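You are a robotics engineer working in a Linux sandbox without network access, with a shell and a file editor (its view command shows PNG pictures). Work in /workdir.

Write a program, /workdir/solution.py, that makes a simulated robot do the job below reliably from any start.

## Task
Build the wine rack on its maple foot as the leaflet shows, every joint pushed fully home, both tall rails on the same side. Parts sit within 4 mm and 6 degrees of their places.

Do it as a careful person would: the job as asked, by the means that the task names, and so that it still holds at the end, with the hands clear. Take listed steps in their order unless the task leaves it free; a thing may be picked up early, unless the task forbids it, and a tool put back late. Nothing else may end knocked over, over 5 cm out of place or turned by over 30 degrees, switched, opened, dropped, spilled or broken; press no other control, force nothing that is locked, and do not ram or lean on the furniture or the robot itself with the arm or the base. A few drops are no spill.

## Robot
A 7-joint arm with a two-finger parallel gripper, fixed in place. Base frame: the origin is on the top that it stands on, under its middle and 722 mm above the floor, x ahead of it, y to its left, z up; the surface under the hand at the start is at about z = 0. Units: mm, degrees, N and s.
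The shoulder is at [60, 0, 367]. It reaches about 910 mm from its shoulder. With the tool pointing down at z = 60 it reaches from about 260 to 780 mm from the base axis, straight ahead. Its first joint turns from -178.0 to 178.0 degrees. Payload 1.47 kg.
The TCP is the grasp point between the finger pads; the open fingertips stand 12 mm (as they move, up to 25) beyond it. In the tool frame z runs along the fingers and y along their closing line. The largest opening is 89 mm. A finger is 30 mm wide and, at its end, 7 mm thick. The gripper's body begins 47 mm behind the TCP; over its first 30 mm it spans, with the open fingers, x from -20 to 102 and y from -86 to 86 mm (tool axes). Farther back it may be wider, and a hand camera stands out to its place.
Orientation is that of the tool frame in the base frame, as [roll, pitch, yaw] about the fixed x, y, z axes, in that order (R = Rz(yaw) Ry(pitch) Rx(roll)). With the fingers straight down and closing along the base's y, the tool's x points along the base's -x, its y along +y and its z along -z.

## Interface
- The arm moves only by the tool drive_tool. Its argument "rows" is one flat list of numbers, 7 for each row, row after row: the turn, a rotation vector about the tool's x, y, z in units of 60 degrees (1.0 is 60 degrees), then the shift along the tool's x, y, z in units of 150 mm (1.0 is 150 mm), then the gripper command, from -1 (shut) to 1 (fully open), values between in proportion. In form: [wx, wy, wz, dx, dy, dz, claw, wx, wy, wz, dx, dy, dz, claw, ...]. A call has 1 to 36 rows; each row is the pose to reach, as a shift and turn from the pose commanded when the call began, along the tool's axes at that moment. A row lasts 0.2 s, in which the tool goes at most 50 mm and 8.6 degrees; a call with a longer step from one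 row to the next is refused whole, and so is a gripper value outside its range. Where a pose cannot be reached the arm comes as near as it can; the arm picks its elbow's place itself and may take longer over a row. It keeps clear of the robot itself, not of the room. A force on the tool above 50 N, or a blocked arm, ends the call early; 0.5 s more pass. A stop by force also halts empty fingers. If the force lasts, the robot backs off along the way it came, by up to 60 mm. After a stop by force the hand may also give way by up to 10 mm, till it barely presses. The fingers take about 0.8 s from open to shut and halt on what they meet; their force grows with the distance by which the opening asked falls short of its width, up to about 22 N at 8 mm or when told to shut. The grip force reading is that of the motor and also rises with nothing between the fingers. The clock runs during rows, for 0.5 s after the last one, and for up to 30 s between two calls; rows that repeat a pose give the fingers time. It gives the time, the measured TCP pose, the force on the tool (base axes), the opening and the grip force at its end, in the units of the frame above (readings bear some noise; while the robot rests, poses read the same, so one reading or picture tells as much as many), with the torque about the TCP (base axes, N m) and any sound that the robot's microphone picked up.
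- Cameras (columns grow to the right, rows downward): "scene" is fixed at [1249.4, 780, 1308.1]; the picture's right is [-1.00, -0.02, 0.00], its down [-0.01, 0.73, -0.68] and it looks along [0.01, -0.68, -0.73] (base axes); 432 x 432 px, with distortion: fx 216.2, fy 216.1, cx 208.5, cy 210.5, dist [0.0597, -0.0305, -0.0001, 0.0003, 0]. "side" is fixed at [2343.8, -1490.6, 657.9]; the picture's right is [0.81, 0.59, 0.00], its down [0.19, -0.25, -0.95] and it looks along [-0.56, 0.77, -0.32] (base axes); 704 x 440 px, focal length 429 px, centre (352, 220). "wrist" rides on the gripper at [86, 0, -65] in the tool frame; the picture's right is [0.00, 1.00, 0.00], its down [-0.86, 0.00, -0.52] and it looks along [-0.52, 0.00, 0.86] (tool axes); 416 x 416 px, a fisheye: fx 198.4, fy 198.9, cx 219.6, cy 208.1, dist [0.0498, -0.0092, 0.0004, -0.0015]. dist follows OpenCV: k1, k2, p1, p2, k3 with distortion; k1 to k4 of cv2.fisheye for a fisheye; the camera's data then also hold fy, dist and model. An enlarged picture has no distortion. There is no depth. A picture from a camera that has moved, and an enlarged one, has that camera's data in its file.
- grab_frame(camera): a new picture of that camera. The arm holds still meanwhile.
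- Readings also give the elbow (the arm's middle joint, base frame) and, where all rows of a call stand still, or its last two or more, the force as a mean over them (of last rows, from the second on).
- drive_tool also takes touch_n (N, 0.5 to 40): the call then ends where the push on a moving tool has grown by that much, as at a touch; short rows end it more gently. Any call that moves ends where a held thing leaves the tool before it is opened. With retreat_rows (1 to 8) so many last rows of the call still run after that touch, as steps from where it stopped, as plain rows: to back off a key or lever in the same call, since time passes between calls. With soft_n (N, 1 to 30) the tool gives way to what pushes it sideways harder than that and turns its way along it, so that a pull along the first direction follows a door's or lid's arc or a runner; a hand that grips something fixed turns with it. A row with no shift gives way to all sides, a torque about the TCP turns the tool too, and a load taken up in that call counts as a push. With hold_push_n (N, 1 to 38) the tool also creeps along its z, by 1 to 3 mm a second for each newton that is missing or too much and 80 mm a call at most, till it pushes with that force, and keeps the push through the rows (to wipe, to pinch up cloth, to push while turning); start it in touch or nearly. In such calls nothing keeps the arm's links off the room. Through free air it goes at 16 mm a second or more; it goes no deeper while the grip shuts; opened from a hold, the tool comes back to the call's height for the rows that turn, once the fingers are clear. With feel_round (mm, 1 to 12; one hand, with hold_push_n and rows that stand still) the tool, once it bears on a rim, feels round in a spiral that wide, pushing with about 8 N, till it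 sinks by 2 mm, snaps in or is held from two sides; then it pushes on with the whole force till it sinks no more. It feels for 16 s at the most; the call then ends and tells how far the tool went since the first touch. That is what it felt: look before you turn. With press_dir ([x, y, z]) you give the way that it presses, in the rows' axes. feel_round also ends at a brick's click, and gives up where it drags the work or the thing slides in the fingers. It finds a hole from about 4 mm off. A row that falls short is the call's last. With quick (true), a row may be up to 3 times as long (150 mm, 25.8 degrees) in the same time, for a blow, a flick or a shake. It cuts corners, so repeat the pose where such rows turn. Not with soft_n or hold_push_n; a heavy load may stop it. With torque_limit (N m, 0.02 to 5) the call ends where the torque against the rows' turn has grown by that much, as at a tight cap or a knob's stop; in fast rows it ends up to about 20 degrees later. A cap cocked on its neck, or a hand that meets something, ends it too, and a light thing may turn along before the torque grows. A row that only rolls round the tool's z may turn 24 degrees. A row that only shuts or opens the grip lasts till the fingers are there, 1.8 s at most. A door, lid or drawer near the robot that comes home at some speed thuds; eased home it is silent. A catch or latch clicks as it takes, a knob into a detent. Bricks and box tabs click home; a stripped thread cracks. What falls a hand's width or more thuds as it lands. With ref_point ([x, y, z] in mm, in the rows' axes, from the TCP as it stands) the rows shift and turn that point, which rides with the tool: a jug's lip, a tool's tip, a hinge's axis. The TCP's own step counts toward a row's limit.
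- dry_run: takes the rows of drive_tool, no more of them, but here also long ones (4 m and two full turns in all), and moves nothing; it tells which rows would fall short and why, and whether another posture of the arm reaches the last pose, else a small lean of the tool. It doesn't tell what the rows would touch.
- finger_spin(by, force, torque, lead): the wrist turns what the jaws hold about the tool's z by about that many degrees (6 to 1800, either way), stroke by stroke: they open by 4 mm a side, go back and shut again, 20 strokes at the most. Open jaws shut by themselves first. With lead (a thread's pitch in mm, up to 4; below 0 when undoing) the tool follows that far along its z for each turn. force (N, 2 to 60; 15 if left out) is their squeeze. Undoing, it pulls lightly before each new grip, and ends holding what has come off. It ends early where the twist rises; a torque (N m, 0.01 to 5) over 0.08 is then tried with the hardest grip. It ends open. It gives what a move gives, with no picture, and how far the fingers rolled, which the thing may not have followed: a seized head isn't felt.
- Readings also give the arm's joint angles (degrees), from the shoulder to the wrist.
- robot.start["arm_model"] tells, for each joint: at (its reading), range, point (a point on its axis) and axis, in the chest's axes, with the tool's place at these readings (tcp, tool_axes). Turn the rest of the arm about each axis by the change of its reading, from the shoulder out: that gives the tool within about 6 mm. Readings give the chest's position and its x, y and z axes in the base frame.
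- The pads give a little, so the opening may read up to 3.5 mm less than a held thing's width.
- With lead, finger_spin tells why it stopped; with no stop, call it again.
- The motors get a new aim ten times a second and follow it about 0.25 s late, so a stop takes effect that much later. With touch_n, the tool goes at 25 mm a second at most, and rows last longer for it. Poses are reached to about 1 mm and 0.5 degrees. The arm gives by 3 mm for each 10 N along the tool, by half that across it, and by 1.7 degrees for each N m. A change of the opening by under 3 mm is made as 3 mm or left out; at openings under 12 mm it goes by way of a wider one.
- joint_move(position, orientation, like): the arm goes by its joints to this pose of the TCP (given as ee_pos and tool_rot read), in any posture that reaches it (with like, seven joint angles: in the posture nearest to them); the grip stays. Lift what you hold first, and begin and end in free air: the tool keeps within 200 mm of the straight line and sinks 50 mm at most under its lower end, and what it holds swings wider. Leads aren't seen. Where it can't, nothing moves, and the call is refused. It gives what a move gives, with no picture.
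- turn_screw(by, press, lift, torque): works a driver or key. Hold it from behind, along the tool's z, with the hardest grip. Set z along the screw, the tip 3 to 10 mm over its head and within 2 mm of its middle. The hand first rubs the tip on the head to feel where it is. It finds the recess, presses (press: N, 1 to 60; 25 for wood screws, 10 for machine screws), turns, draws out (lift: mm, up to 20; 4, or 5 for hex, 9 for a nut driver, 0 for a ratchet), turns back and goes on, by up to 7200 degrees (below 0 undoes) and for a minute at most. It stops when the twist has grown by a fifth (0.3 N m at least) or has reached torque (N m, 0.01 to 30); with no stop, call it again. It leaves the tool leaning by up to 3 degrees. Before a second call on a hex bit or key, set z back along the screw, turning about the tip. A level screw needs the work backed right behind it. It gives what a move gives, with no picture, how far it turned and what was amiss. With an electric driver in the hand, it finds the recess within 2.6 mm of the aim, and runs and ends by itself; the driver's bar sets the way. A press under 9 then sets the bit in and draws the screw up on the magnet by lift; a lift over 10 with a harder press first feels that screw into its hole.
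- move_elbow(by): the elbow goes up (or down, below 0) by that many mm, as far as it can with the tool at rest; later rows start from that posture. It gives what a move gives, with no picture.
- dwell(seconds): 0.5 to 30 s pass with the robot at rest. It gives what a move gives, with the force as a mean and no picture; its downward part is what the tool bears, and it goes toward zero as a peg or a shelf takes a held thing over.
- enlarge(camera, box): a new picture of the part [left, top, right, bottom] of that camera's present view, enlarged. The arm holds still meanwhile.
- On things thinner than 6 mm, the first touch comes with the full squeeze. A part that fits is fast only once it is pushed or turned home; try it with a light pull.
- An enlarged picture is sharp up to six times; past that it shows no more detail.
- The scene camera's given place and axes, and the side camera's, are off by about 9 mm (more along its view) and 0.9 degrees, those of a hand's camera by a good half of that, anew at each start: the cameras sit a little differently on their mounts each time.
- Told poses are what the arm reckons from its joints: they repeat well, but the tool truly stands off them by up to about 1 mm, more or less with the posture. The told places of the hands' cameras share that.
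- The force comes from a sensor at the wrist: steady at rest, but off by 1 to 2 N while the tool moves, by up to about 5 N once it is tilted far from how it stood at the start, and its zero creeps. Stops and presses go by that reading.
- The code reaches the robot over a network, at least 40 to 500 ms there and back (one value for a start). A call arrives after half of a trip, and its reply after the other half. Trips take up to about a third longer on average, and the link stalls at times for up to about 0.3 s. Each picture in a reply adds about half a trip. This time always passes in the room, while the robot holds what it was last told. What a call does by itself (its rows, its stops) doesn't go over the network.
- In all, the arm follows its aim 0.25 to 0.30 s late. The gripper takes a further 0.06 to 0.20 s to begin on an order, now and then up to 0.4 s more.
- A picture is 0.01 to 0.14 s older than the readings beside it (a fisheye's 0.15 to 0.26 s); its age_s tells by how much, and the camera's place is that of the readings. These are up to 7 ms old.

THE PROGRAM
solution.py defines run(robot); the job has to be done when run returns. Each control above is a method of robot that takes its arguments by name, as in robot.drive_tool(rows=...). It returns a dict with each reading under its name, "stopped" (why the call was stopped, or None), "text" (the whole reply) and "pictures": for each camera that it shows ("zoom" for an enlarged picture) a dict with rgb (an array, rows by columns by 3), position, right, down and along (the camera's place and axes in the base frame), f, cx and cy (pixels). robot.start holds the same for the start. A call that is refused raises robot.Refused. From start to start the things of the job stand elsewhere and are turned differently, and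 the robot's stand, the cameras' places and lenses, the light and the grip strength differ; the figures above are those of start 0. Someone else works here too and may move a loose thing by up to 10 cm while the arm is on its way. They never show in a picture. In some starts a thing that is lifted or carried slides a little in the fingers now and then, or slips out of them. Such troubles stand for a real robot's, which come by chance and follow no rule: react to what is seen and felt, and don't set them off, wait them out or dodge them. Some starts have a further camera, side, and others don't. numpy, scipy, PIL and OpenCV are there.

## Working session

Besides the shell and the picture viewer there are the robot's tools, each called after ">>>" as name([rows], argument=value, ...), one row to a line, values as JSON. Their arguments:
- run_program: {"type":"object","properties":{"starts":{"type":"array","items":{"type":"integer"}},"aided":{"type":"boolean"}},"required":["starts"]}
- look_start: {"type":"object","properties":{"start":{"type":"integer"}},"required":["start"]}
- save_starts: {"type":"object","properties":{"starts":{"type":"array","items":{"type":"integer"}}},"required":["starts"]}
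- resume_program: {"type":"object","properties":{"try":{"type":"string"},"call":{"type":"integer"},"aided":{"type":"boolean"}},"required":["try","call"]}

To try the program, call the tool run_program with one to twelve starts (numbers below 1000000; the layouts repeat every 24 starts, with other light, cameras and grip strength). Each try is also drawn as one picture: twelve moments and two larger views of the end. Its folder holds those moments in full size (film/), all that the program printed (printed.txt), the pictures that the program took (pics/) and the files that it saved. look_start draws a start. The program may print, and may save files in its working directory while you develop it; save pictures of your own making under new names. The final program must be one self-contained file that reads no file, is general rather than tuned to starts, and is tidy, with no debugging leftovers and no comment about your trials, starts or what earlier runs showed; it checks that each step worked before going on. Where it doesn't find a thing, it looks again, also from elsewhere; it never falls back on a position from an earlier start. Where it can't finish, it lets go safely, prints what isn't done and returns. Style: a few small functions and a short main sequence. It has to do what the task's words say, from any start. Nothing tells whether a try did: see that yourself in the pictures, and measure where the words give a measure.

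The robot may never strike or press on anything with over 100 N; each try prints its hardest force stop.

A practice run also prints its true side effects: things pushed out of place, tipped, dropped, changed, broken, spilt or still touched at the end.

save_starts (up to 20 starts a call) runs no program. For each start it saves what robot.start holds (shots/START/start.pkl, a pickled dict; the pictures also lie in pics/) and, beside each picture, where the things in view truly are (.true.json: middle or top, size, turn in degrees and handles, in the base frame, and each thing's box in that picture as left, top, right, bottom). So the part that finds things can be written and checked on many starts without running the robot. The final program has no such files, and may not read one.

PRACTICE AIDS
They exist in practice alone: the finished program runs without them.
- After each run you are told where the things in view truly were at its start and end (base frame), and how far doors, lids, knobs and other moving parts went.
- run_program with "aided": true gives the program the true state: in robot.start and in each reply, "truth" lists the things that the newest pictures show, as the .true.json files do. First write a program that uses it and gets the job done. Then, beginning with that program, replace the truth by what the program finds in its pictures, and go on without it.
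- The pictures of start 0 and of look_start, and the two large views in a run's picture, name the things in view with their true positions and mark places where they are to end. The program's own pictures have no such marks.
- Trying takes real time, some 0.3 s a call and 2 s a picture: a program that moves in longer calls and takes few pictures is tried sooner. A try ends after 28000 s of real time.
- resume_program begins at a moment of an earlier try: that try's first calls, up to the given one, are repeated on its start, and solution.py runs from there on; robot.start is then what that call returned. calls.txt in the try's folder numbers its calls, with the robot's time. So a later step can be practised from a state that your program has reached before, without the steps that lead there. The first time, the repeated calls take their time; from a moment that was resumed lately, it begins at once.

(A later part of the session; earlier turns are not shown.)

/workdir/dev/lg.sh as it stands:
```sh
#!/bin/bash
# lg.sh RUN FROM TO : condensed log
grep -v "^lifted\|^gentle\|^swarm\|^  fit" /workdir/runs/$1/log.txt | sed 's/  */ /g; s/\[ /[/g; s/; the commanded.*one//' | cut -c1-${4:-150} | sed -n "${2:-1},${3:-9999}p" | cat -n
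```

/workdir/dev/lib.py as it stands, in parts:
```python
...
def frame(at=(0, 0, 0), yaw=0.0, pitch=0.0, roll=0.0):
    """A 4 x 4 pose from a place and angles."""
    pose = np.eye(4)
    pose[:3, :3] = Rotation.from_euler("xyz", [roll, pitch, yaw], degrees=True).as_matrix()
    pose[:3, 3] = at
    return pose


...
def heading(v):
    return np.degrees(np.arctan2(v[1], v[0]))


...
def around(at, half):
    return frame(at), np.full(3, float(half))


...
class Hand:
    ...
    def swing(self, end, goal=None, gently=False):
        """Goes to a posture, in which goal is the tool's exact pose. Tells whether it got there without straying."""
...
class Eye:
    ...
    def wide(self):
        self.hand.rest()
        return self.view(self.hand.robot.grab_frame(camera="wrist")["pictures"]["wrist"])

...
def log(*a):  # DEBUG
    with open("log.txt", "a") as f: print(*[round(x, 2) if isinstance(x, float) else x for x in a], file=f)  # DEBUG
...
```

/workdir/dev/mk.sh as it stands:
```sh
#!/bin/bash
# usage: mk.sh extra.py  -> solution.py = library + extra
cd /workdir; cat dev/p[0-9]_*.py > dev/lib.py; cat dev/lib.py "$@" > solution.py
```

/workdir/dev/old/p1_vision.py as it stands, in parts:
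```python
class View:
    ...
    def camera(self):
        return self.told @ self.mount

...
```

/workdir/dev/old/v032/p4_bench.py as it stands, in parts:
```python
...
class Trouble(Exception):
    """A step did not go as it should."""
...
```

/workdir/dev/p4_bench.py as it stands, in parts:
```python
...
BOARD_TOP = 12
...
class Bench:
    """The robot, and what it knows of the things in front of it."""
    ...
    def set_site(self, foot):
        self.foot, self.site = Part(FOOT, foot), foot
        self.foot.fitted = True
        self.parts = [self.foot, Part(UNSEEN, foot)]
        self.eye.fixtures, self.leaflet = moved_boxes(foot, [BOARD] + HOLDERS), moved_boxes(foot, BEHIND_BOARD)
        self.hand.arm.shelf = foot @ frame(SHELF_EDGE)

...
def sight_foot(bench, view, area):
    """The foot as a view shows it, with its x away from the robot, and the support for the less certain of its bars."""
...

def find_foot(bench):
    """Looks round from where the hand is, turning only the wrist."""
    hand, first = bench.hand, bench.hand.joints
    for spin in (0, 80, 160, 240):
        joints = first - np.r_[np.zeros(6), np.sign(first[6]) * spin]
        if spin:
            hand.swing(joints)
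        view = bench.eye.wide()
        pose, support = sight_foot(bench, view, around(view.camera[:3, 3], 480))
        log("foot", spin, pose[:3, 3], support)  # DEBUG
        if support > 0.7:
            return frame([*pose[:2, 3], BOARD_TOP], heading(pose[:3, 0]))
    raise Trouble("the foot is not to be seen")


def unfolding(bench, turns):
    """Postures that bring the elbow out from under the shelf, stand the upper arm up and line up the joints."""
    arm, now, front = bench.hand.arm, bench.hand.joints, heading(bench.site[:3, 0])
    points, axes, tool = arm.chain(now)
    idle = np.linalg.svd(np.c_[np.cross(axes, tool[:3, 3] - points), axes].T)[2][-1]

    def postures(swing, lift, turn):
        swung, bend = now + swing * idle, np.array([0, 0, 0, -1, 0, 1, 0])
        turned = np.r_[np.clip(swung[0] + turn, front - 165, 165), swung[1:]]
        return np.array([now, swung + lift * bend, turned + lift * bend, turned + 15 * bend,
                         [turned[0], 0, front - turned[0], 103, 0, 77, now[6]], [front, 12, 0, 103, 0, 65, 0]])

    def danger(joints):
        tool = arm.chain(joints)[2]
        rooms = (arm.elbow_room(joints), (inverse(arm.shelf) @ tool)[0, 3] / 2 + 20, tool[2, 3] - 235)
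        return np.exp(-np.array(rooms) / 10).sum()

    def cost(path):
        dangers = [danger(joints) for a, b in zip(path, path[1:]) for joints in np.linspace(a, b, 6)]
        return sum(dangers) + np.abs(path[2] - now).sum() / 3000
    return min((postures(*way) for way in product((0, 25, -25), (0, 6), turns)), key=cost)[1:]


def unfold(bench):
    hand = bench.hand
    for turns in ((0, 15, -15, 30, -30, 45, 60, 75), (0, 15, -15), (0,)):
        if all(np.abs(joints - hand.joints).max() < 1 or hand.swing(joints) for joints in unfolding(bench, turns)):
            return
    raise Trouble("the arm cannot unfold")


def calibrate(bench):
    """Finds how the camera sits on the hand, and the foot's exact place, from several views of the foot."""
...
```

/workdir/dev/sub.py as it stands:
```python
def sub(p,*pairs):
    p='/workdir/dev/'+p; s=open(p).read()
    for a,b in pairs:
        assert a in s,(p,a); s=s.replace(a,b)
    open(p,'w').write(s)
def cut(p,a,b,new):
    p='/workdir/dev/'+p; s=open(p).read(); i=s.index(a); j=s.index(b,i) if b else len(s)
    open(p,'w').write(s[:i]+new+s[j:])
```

```bash
cd /workdir/dev; python - <<'EOF'
from sub import sub
sub('p4_bench.py',
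('''    """Looks round from where the hand is, turning only the wrist."""
    hand, first = bench.hand, bench.hand.joints
    for spin in (0, 80, 160, 240):
        joints = first - np.r_[np.zeros(6), np.sign(first[6]) * spin]
        if spin:
            hand.swing(joints)
''','''    """Looks round from where the hand is, moving only the wrist: it turns, and then also tilts to either side."""
    hand, first = bench.hand, bench.hand.joints
    for tilt, spin in product((0, 25, -25), (0, 80, 160, 240)):
        if tilt or spin:
            hand.swing(first + [0, 0, 0, 0, tilt, 0, -np.sign(first[6]) * spin])
'''),
('log("foot", spin,','log("foot", (tilt, spin),'))
EOF
cat > e20.py <<'EOF'
def run(robot):
    bench = Bench(robot)
    hand, first = bench.hand, bench.hand.joints
    out, found = [], None
    for tilt, spin in product((25, -25), (0, 80, 160, 240)):
        ok = hand.swing(first + [0, 0, 0, 0, tilt, 0, -np.sign(first[6]) * spin])
        view = bench.eye.wide()
        pose, support = sight_foot(bench, view, around(view.camera[:3, 3], 480))
        out.append(f"{tilt},{spin}{'' if ok else '!'}:{support:.2f}@{pose[0,3]:.0f},{pose[1,3]:.0f} z{hand.pose[2,3]:.0f} d{np.abs(hand.joints-first)[:4].max():.0f}")
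        if support > 0.7: found = frame([*pose[:2, 3], BOARD_TOP], heading(pose[:3, 0]))
    print(*out, sep=' | ')
    bench.set_site(found); unfold(bench); calibrate(bench); print("ok", bench.site[:3, 3])
EOF
cd ..; dev/mk.sh dev/e20.py; dev/lg.sh 090_start3063 1 999 170 | grep -B12 -A22 "not in the fingers"
```

```text
   128	verify [-0.05 -0.15 -0.07 -0.03 0.09 0. ] 0.95 [0.95 0.94 0.22 0.23 0.29]
   129	===== finial [-9. 293. 16.] True [0. -0. -27.5 0. 0. -30. ] 40 55 0 40 55 0 778.0
   130	inspect finial [0.13 -0.02 -0.67 -0.05 0.09 -0. ] 0.95
   131	gripped 23.2 27.6 [-0.1 0. -0.4]
   132	in hand [-0.51 -0. -0.24 0. 0. -0. ] 0.94 [-1.21 0.01 -0.59 0.01 1.35 -0. ] 0.96 23.2
   133	support runner [0.26 0.26 -0.12 0. -0.01 -0.05] 0.96
   134	down -0.13 [0.13 0.26 0.13 0. -0.3 -0. ] [-1. -0.1 0.6] 23.2 stopped in row 15:
   135	pushed -0.23 [-0.8 -0.2 -0.4]
   136	verify [-0.34 0.45 -0.09 -0.06 0. 0. ] 0.92 [0.92 0.64 0.42 0.34 0.45]
   137	===== finial [-123. 334. 15.] True [-0.54 0.14 -30.55 -21.55 2.84 163.69] 28 55 42 28 55 42 827.9
   138	inspect finial [1.94 0.71 -0. 0.03 -0.06 -0. ] 0.95
   139	gripped 0.0 21.2 [0.1 -0.1 -0.1]
   140	TROUBLE 865.4 [-116. 330. 85.] a finial is not in the fingers
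   141	rack [-0.27 0.18 0.16 -0.08 -0.03 -0.23] [0.93 0.93 0.27 0.27 0.27 0.28]
   142	leaflet [-230. -60. -12. 0.94 -26.99 3.93] 408.0 192
   143	seen finial [-87.42 257.46 0.77 -0.15 0.23 -45.06] [275.06 88.18 12.77] 0.99
   144	===== finial [-87. 257. 16.] True [0. 0. -27.5 -0. -0. 165. ] 40 55 42 40 55 42 932.6
   145	REFUSED [-70. 43. 87. 161. -71. 47. -114.] [-89. 45. 88. 169. -81. 46. -121.]
   146	REFUSED [-70. 43. 87. 161. -71. 47. -114.] [-89. 45. 88. 169. -81. 46. -121.]
   147	REFUSED [-70. 43. 87. 161. -71. 47. -114.] [-89. 45. 88. 169. -81. 46. -121.]
   148	REFUSED [-70. 43. 87. 161. -71. 47. -114.] [-89. 45. 88. 169. -81. 46. -121.]
   149	TROUBLE 962.6 [-36. 289. 94.] there is no clear way
   150	rack [-0.29 0.13 0.16 -0.08 -0.03 -0.2 ] [0.93 0.93 0.68 0.27 0.28 0.55]
   151	leaflet [-230. -60. -12. 0.94 -26.99 3.93] 499.0 192
   152	seen finial [-87.51 257.34 0.73 -0.16 0.25 -45.06] [275.08 88.04 12.73] 0.99
   153	===== finial [-87. 257. 16.] True [-0.36 0.21 -29.73 -2.62 -9.77 -29.92] 40 55 -28 28 55 -42 1046.1
   154	inspect finial [-0.5 -0.37 -1.13 -0.1 0.09 0. ] 0.95
   155	gripped 23.5 27.6 [-0.1 -0.5 0. ]
   156	strayed True [13. 20. -4. 103. -3. 102. -18.] [32. 21. -26. 103. 2. 102. -24.]
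   157	in hand [-0.63 0.04 0.41 0. 0. -0. ] 0.94 [-1.86 0.06 1.28 -0.01 9.5 0. ] 0.95 23.5
   158	support runner [-0. 0.01 -0.11 -0. -0. -0.16] 0.96
   159	down 0.13 [0.03 -0.34 -0.13 -0.19 -0.1 0.03] [-0.8 -0.5 0.2] 23.5 stopped in row 15:
   160	pushed -0.27 [-0.5 -0.7 -0.3]
   161	verify [-0.24 0.2 -0.08 0.01 0.11 0. ] 0.95 [0.95 0.95 0.4 0.22 0.06]
```

>>> run_program(starts=[3057,3177,37,75,46])

```text
start 3057: the program ran to its end; ended at 133 s after 60 calls; force stops 0; side effects: none; picture: runs/092_start3057/film.png
truly, at the start (base frame, mm): tall notched rail middle [375.0, -585.0, 45.0], turned 180.0 degrees; low scalloped rail middle [375.0, -641.0, 35.0], turned -180.0 degrees; notched maple runner middle [375.0, -200.0, 25.0], turned 90.0 degrees; tall notched rail middle [375.0, -697.0, 45.0], turned 180.0 degrees; low scalloped rail middle [375.0, -753.0, 35.0], turned -180.0 degrees; notched maple runner middle [352.0, -155.0, 25.0], turned 90.0 degrees; turned walnut post middle [480.0, -22.0, 89.0], turned 90.0 degrees; red finial middle [505.0, -246.0, 27.0], turned 166.0 degrees; turned walnut post middle [410.0, -22.0, 89.0], turned 90.0 degrees; turned walnut post middle [340.0, -22.0, 89.0], turned 90.0 degrees; red finial middle [498.0, -159.0, 27.0], turned -89.0 degrees; turned walnut post middle [270.0, -22.0, 89.0], turned 90.0 degrees
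truly, at the end (base frame, mm): tall notched rail middle [375.0, -585.0, 45.0], turned 180.0 degrees; low scalloped rail middle [375.0, -641.0, 35.0], turned -180.0 degrees; notched maple runner middle [375.0, -200.0, 25.0], turned 90.0 degrees; tall notched rail middle [375.0, -697.0, 45.0], turned 180.0 degrees; low scalloped rail middle [375.0, -753.0, 35.0], turned -180.0 degrees; notched maple runner middle [352.0, -155.0, 25.0], turned 90.0 degrees; turned walnut post middle [480.0, -22.0, 89.0], turned 90.0 degrees; red finial middle [505.0, -246.0, 27.0], turned 166.0 degrees; turned walnut post middle [410.0, -22.0, 89.0], turned 90.0 degrees; red finial middle [221.0, -102.0, 27.0], turned 53.0 degrees; turned walnut post middle [340.0, -22.0, 89.0], turned 90.0 degrees; red finial middle [498.0, -159.0, 27.0], turned -89.0 degrees; turned walnut post middle [270.0, -22.0, 89.0], turned 90.0 degrees; red finial middle [207.0, 20.0, 15.0], turned 100.0 degrees; maple rack foot middle [345.0, -390.0, 25.0], turned 90.0 degrees; wine rack parts board middle [375.0, -390.0, 15.0], turned 90.0 degrees
25,0:0.38@368,-52 z273 d1 | 25,80:0.39@349,-9 z274 d1 | 25,160:0.36@397,-46 z274 d2 | 25,240:0.00@534,-48 z274 d4 | -25,0:0.00@485,-96 z274 d0 | -25,80:0.86@344,-389 z273 d3 | -25,160:0.86@352,-386 z274 d3 | -25,240:0.94@353,-393 z274 d4
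ok [ 344.34 -389.93   12.  ]

start 3177: the program ran to its end; ended at 134 s after 62 calls; force stops 0; side effects: none; picture: runs/092_start3177/film.png
truly, at the start (base frame, mm): tall notched rail middle [375.0, -585.0, 45.0], turned 180.0 degrees; low scalloped rail middle [375.0, -641.0, 35.0], turned 180.0 degrees; notched maple runner middle [375.0, -200.0, 25.0], turned 90.0 degrees; tall notched rail middle [375.0, -697.0, 45.0], turned 180.0 degrees; low scalloped rail middle [375.0, -753.0, 35.0], turned 180.0 degrees; notched maple runner middle [352.0, -155.0, 25.0], turned 90.0 degrees; turned walnut post middle [480.0, -22.0, 89.0], turned 90.0 degrees; red finial middle [505.0, -246.0, 27.0], turned 166.0 degrees; turned walnut post middle [410.0, -22.0, 89.0], turned 90.0 degrees; red finial middle [221.0, -102.0, 27.0], turned 53.0 degrees; turned walnut post middle [340.0, -22.0, 89.0], turned 90.0 degrees; red finial middle [498.0, -159.0, 27.0], turned -89.0 degrees; turned walnut post middle [270.0, -22.0, 89.0], turned 90.0 degrees; red finial middle [207.0, 20.0, 15.0], turned 100.0 degrees
truly, at the end (base frame, mm): tall notched rail middle [375.0, -585.0, 45.0], turned 180.0 degrees; low scalloped rail middle [375.0, -641.0, 35.0], turned 180.0 degrees; notched maple runner middle [375.0, -200.0, 25.0], turned 90.0 degrees; tall notched rail middle [375.0, -697.0, 45.0], turned 180.0 degrees; low scalloped rail middle [375.0, -753.0, 35.0], turned 180.0 degrees; notched maple runner middle [352.0, -155.0, 25.0], turned 90.0 degrees; turned walnut post middle [480.0, -22.0, 89.0], turned 90.0 degrees; red finial middle [505.0, -246.0, 27.0], turned 166.0 degrees; turned walnut post middle [410.0, -22.0, 89.0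], turned 90.0 degrees; red finial middle [221.0, -102.0, 27.0], turned 53.0 degrees; turned walnut post middle [340.0, -22.0, 89.0], turned 90.0 degrees; red finial middle [498.0, -159.0, 27.0], turned -89.0 degrees; turned walnut post middle [270.0, -22.0, 89.0], turned 90.0 degrees; red finial middle [207.0, 20.0, 15.0], turned 100.0 degrees; maple rack foot middle [345.0, -390.0, 25.0], turned 90.0 degrees; wine rack parts board middle [375.0, -390.0, 15.0], turned 90.0 degrees
25,0:0.45@344,-50 z336 d0 | 25,80:0.64@344,-120 z337 d2 | 25,160:0.46@354,-42 z336 d4 | 25,240:0.00@415,8 z337 d0 | -25,0:0.87@334,-390 z336 d1 | -25,80:0.86@335,-380 z337 d3 | -25,160:0.88@346,-380 z336 d4 | -25,240:0.89@347,-392 z337 d4
ok [ 343.66 -390.06   12.  ]

start 37: the program ran to its end; ended at 127 s after 61 calls; force stops 0; side effects: none; picture: runs/092_start37/film.png
truly, at the start (base frame, mm): tall notched rail middle [375.0, -585.0, 45.0], turned 180.0 degrees; low scalloped rail middle [375.0, -641.0, 35.0], turned 180.0 degrees; notched maple runner middle [375.0, -200.0, 25.0], turned 90.0 degrees; tall notched rail middle [375.0, -697.0, 45.0], turned 180.0 degrees; low scalloped rail middle [389.0, -767.0, 37.0], turned -9.0 degrees; notched maple runner middle [375.0, -143.0, 25.0], turned 90.0 degrees; turned walnut post middle [480.0, -22.0, 89.0], turned 90.0 degrees; red finial middle [295.0, -100.0, 27.0], turned 92.0 degrees; turned walnut post middle [410.0, -22.0, 89.0], turned 90.0 degrees; red finial middle [383.0, -65.0, 27.0], turned -59.0 degrees; turned walnut post middle [340.0, -22.0, 89.0], turned 90.0 degrees; red finial middle [185.0, 20.0, 12.0], turned -91.0 degrees; turned walnut post middle [270.0, -22.0, 89.0], turned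 90.0 degrees; red finial middle [492.0, -252.0, 27.0], turned 5.0 degrees
truly, at the end (base frame, mm): tall notched rail middle [375.0, -585.0, 45.0], turned 180.0 degrees; low scalloped rail middle [375.0, -641.0, 35.0], turned 180.0 degrees; notched maple runner middle [375.0, -200.0, 25.0], turned 90.0 degrees; tall notched rail middle [375.0, -697.0, 45.0], turned 180.0 degrees; low scalloped rail middle [389.0, -767.0, 37.0], turned -9.0 degrees; notched maple runner middle [375.0, -143.0, 25.0], turned 90.0 degrees; turned walnut post middle [480.0, -22.0, 89.0], turned 90.0 degrees; red finial middle [295.0, -100.0, 27.0], turned 92.0 degrees; turned walnut post middle [410.0, -22.0, 89.0], turned 90.0 degrees; red finial middle [383.0, -65.0, 27.0], turned -59.0 degrees; turned walnut post middle [340.0, -22.0, 89.0], turned 90.0 degrees; red finial middle [185.0, 20.0, 12.0], turned -91.0 degrees; turned walnut post middle [270.0, -22.0, 89.0], turned 90.0 degrees; red finial middle [492.0, -252.0, 27.0], turned 5.0 degrees; maple rack foot middle [345.0, -390.0, 25.0], turned 90.0 degrees; wine rack parts board middle [375.0, -390.0, 15.0], turned 90.0 degrees
25,0:0.18@376,-4 z278 d0 | 25,80:0.48@376,-13 z278 d2 | 25,160:0.28@374,-20 z278 d3 | 25,240:0.00@459,-4 z278 d4 | -25,0:0.00@415,-36 z278 d2 | -25,80:0.88@346,-393 z278 d3 | -25,160:0.81@345,-389 z278 d4 | -25,240:0.96@339,-390 z278 d4
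ok [ 343.78 -388.89   12.  ]

start 75: the program ran to its end; ended at 125 s after 57 calls; force stops 0; side effects: none; picture: runs/092_start75/film.png
truly, at the start (base frame, mm): tall notched rail middle [679.0, -148.0, 45.0], turned -135.0 degrees; low scalloped rail middle [718.0, -188.0, 35.0], turned -135.0 degrees; notched maple runner middle [588.0, 147.0, 25.0], turned -145.0 degrees; tall notched rail middle [758.0, -228.0, 45.0], turned -135.0 degrees; low scalloped rail middle [798.0, -267.0, 35.0], turned -135.0 degrees; notched maple runner middle [366.0, 164.0, 25.0], turned 135.0 degrees; turned walnut post middle [355.0, 324.0, 89.0], turned 135.0 degrees; red finial middle [474.0, 184.0, 27.0], turned 138.0 degrees; turned walnut post middle [305.0, 274.0, 89.0], turned 135.0 degrees; red finial middle [376.0, 369.0, 27.0], turned 160.0 degrees; turned walnut post middle [256.0, 225.0, 89.0], turned 135.0 degrees; red finial middle [269.0, 53.0, 27.0], turned 178.0 degrees; turned walnut post middle [206.0, 175.0, 89.0], turned 135.0 degrees; red finial middle [259.0, 155.0, 27.0], turned -8.0 degrees
truly, at the end (base frame, mm): tall notched rail middle [679.0, -148.0, 45.0], turned -135.0 degrees; low scalloped rail middle [718.0, -188.0, 35.0], turned -135.0 degrees; notched maple runner middle [588.0, 147.0, 25.0], turned -145.0 degrees; tall notched rail middle [758.0, -228.0, 45.0], turned -135.0 degrees; low scalloped rail middle [798.0, -267.0, 35.0], turned -135.0 degrees; notched maple runner middle [366.0, 164.0, 25.0], turned 135.0 degrees; turned walnut post middle [355.0, 324.0, 89.0], turned 135.0 degrees; red finial middle [474.0, 184.0, 27.0], turned 138.0 degrees; turned walnut post middle [305.0, 274.0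, 89.0], turned 135.0 degrees; red finial middle [376.0, 369.0, 27.0], turned 160.0 degrees; turned walnut post middle [256.0, 225.0, 89.0], turned 135.0 degrees; red finial middle [269.0, 53.0, 27.0], turned 178.0 degrees; turned walnut post middle [206.0, 175.0, 89.0], turned 135.0 degrees; red finial middle [259.0, 155.0, 27.0], turned -8.0 degrees; maple rack foot middle [520.0, -32.0, 25.0], turned 135.0 degrees; wine rack parts board middle [541.0, -11.0, 15.0], turned 135.0 degrees
25,0:0.71@332,147 z358 d1 | 25,80:0.32@275,248 z358 d0 | 25,160:0.49@276,234 z358 d0 | 25,240:0.00@393,313 z358 d1 | -25,0:0.96@511,-31 z358 d5 | -25,80:0.91@514,-23 z358 d4 | -25,160:0.92@521,-25 z358 d3 | -25,240:0.98@521,-34 z358 d2
ok [519.99 -31.66  12.  ]

start 46: the program ran to its end; ended at 138 s after 64 calls; force stops 0; side effects: none; picture: runs/092_start46/film.png
truly, at the start (base frame, mm): tall notched rail middle [375.0, -585.0, 45.0], turned 180.0 degrees; low scalloped rail middle [375.0, -641.0, 35.0], turned 180.0 degrees; notched maple runner middle [375.0, -200.0, 25.0], turned 90.0 degrees; tall notched rail middle [375.0, -697.0, 45.0], turned 180.0 degrees; low scalloped rail middle [375.0, -753.0, 35.0], turned 180.0 degrees; notched maple runner middle [375.0, -143.0, 25.0], turned 90.0 degrees; turned walnut post middle [480.0, -22.0, 89.0], turned 90.0 degrees; turned walnut post middle [410.0, -22.0, 89.0], turned 90.0 degrees; red finial middle [126.0, -198.0, 12.0], turned 105.0 degrees; turned walnut post middle [340.0, -22.0, 89.0], turned 90.0 degrees; red finial middle [506.0, -245.0, 27.0], turned 87.0 degrees; turned walnut post middle [270.0, -22.0, 89.0], turned 90.0 degrees; red finial middle [421.0, -82.0, 27.0],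 turned -22.0 degrees; wine rack leaflet middle [82.0, -488.0, 133.0], turned 86.0 degrees; maple rack foot middle [345.0, -390.0, 25.0], turned 90.0 degrees; wine rack parts board middle [375.0, -390.0, 15.0], turned 90.0 degrees
truly, at the end (base frame, mm): tall notched rail middle [375.0, -585.0, 45.0], turned 180.0 degrees; low scalloped rail middle [375.0, -641.0, 35.0], turned 180.0 degrees; notched maple runner middle [375.0, -200.0, 25.0], turned 90.0 degrees; tall notched rail middle [375.0, -697.0, 45.0], turned 180.0 degrees; low scalloped rail middle [375.0, -753.0, 35.0], turned 180.0 degrees; notched maple runner middle [375.0, -143.0, 25.0], turned 90.0 degrees; turned walnut post middle [480.0, -22.0, 89.0], turned 90.0 degrees; red finial middle [216.0, -102.0, 27.0], turned 173.0 degrees; turned walnut post middle [410.0, -22.0, 89.0], turned 90.0 degrees; red finial middle [126.0, -198.0, 12.0], turned 105.0 degrees; turned walnut post middle [340.0, -22.0, 89.0], turned 90.0 degrees; red finial middle [506.0, -245.0, 27.0], turned 87.0 degrees; turned walnut post middle [270.0, -22.0, 89.0], turned 90.0 degrees; red finial middle [421.0, -82.0, 27.0], turned -22.0 degrees; maple rack foot middle [345.0, -390.0, 25.0], turned 90.0 degrees; wine rack parts board middle [375.0, -390.0, 15.0], turned 90.0 degrees
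25,0:0.99@346,-388 z281 d0 | 25,80:0.91@342,-385 z281 d0 | 25,160:0.95@339,-389 z282 d0 | 25,240:0.70@344,-396 z282 d0 | -25,0:0.96@347,-389 z282 d3 | -25,80:0.95@344,-389 z281 d0 | -25,160:0.00@87,-540 z282 d0 | -25,240:0.00@31,-448 z281 d2
ok [ 344.92 -390.09   12.  ]
```

```bash
cd /workdir/dev; python - <<'EOF'
from sub import sub, cut
cut('p4_bench.py','def find_foot(bench):','def unfolding','''def find_foot(bench):
    """Looks round from where the hand is, moving only the wrist: it turns, and then also tilts to either side."""
    hand, first = bench.hand, bench.hand.joints
    for tilt, spin in product((0, -25, 25), (0, 80, 160, 240, 40, 200)):
        if tilt or spin:
            hand.swing(first + [0, 0, 0, 0, tilt, 0, -np.sign(first[6]) * spin])
        view = bench.eye.wide()
        pose, support = sight_foot(bench, view, around(view.camera[:3, 3], 480))
        log("foot", (tilt, spin), pose[:3, 3], support)  # DEBUG
        if support > 0.8:
            return frame([*pose[:2, 3], BOARD_TOP], heading(pose[:3, 0]))
    raise Trouble("the foot is not to be seen")


''')
EOF
grep -n -A14 "^def find_foot" p4_bench.py; cd ..; for f in runs/0[5-9]?_start*/log.txt; do grep "^foot" $f | tail -1 | awk '{print $NF}'; done | sort -n | awk '{a[NR]=$1} END{print NR, a[1],a[2],a[3],a[4],a[5],a[6],a[int(NR*0.1)],a[int(NR*0.25)],a[int(NR/2)]}'
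```

```text
187:def find_foot(bench):
188-    """Looks round from where the hand is, moving only the wrist: it turns, and then also tilts to either side."""
189-    hand, first = bench.hand, bench.hand.joints
190-    for tilt, spin in product((0, -25, 25), (0, 80, 160, 240, 40, 200)):
191-        if tilt or spin:
192-            hand.swing(first + [0, 0, 0, 0, tilt, 0, -np.sign(first[6]) * spin])
193-        view = bench.eye.wide()
194-        pose, support = sight_foot(bench, view, around(view.camera[:3, 3], 480))
195-        log("foot", (tilt, spin), pose[:3, 3], support)  # DEBUG
196-        if support > 0.8:
197-            return frame([*pose[:2, 3], BOARD_TOP], heading(pose[:3, 0]))
198-    raise Trouble("the foot is not to be seen")
199-
200-
201-def unfolding(bench, turns):
117 0.4 0.71 0.74 0.79 0.79 0.81 0.85 0.91 0.94
```

```bash
cd /workdir/dev; sed -i 's/(0, 80, 160, 240, 40, 200)/(0, 80, 160, 240)/' p4_bench.py; cd ..; dev/mk.sh dev/e6.py; tail -14 solution.py
```

```text
    return b, d["more"]  # DEBUG
def run(robot):
    bench = Bench(robot)
    try:
        bench.set_site(find_foot(bench))
        unfold(bench)
        calibrate(bench)
        bench.steps = leaflet_steps(bench.foot)
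        build(bench)
        withdraw(bench)
    except (Trouble, robot.Refused) as trouble:
        print("Giving up:", trouble)
        let_go(bench)
    report(bench)
```

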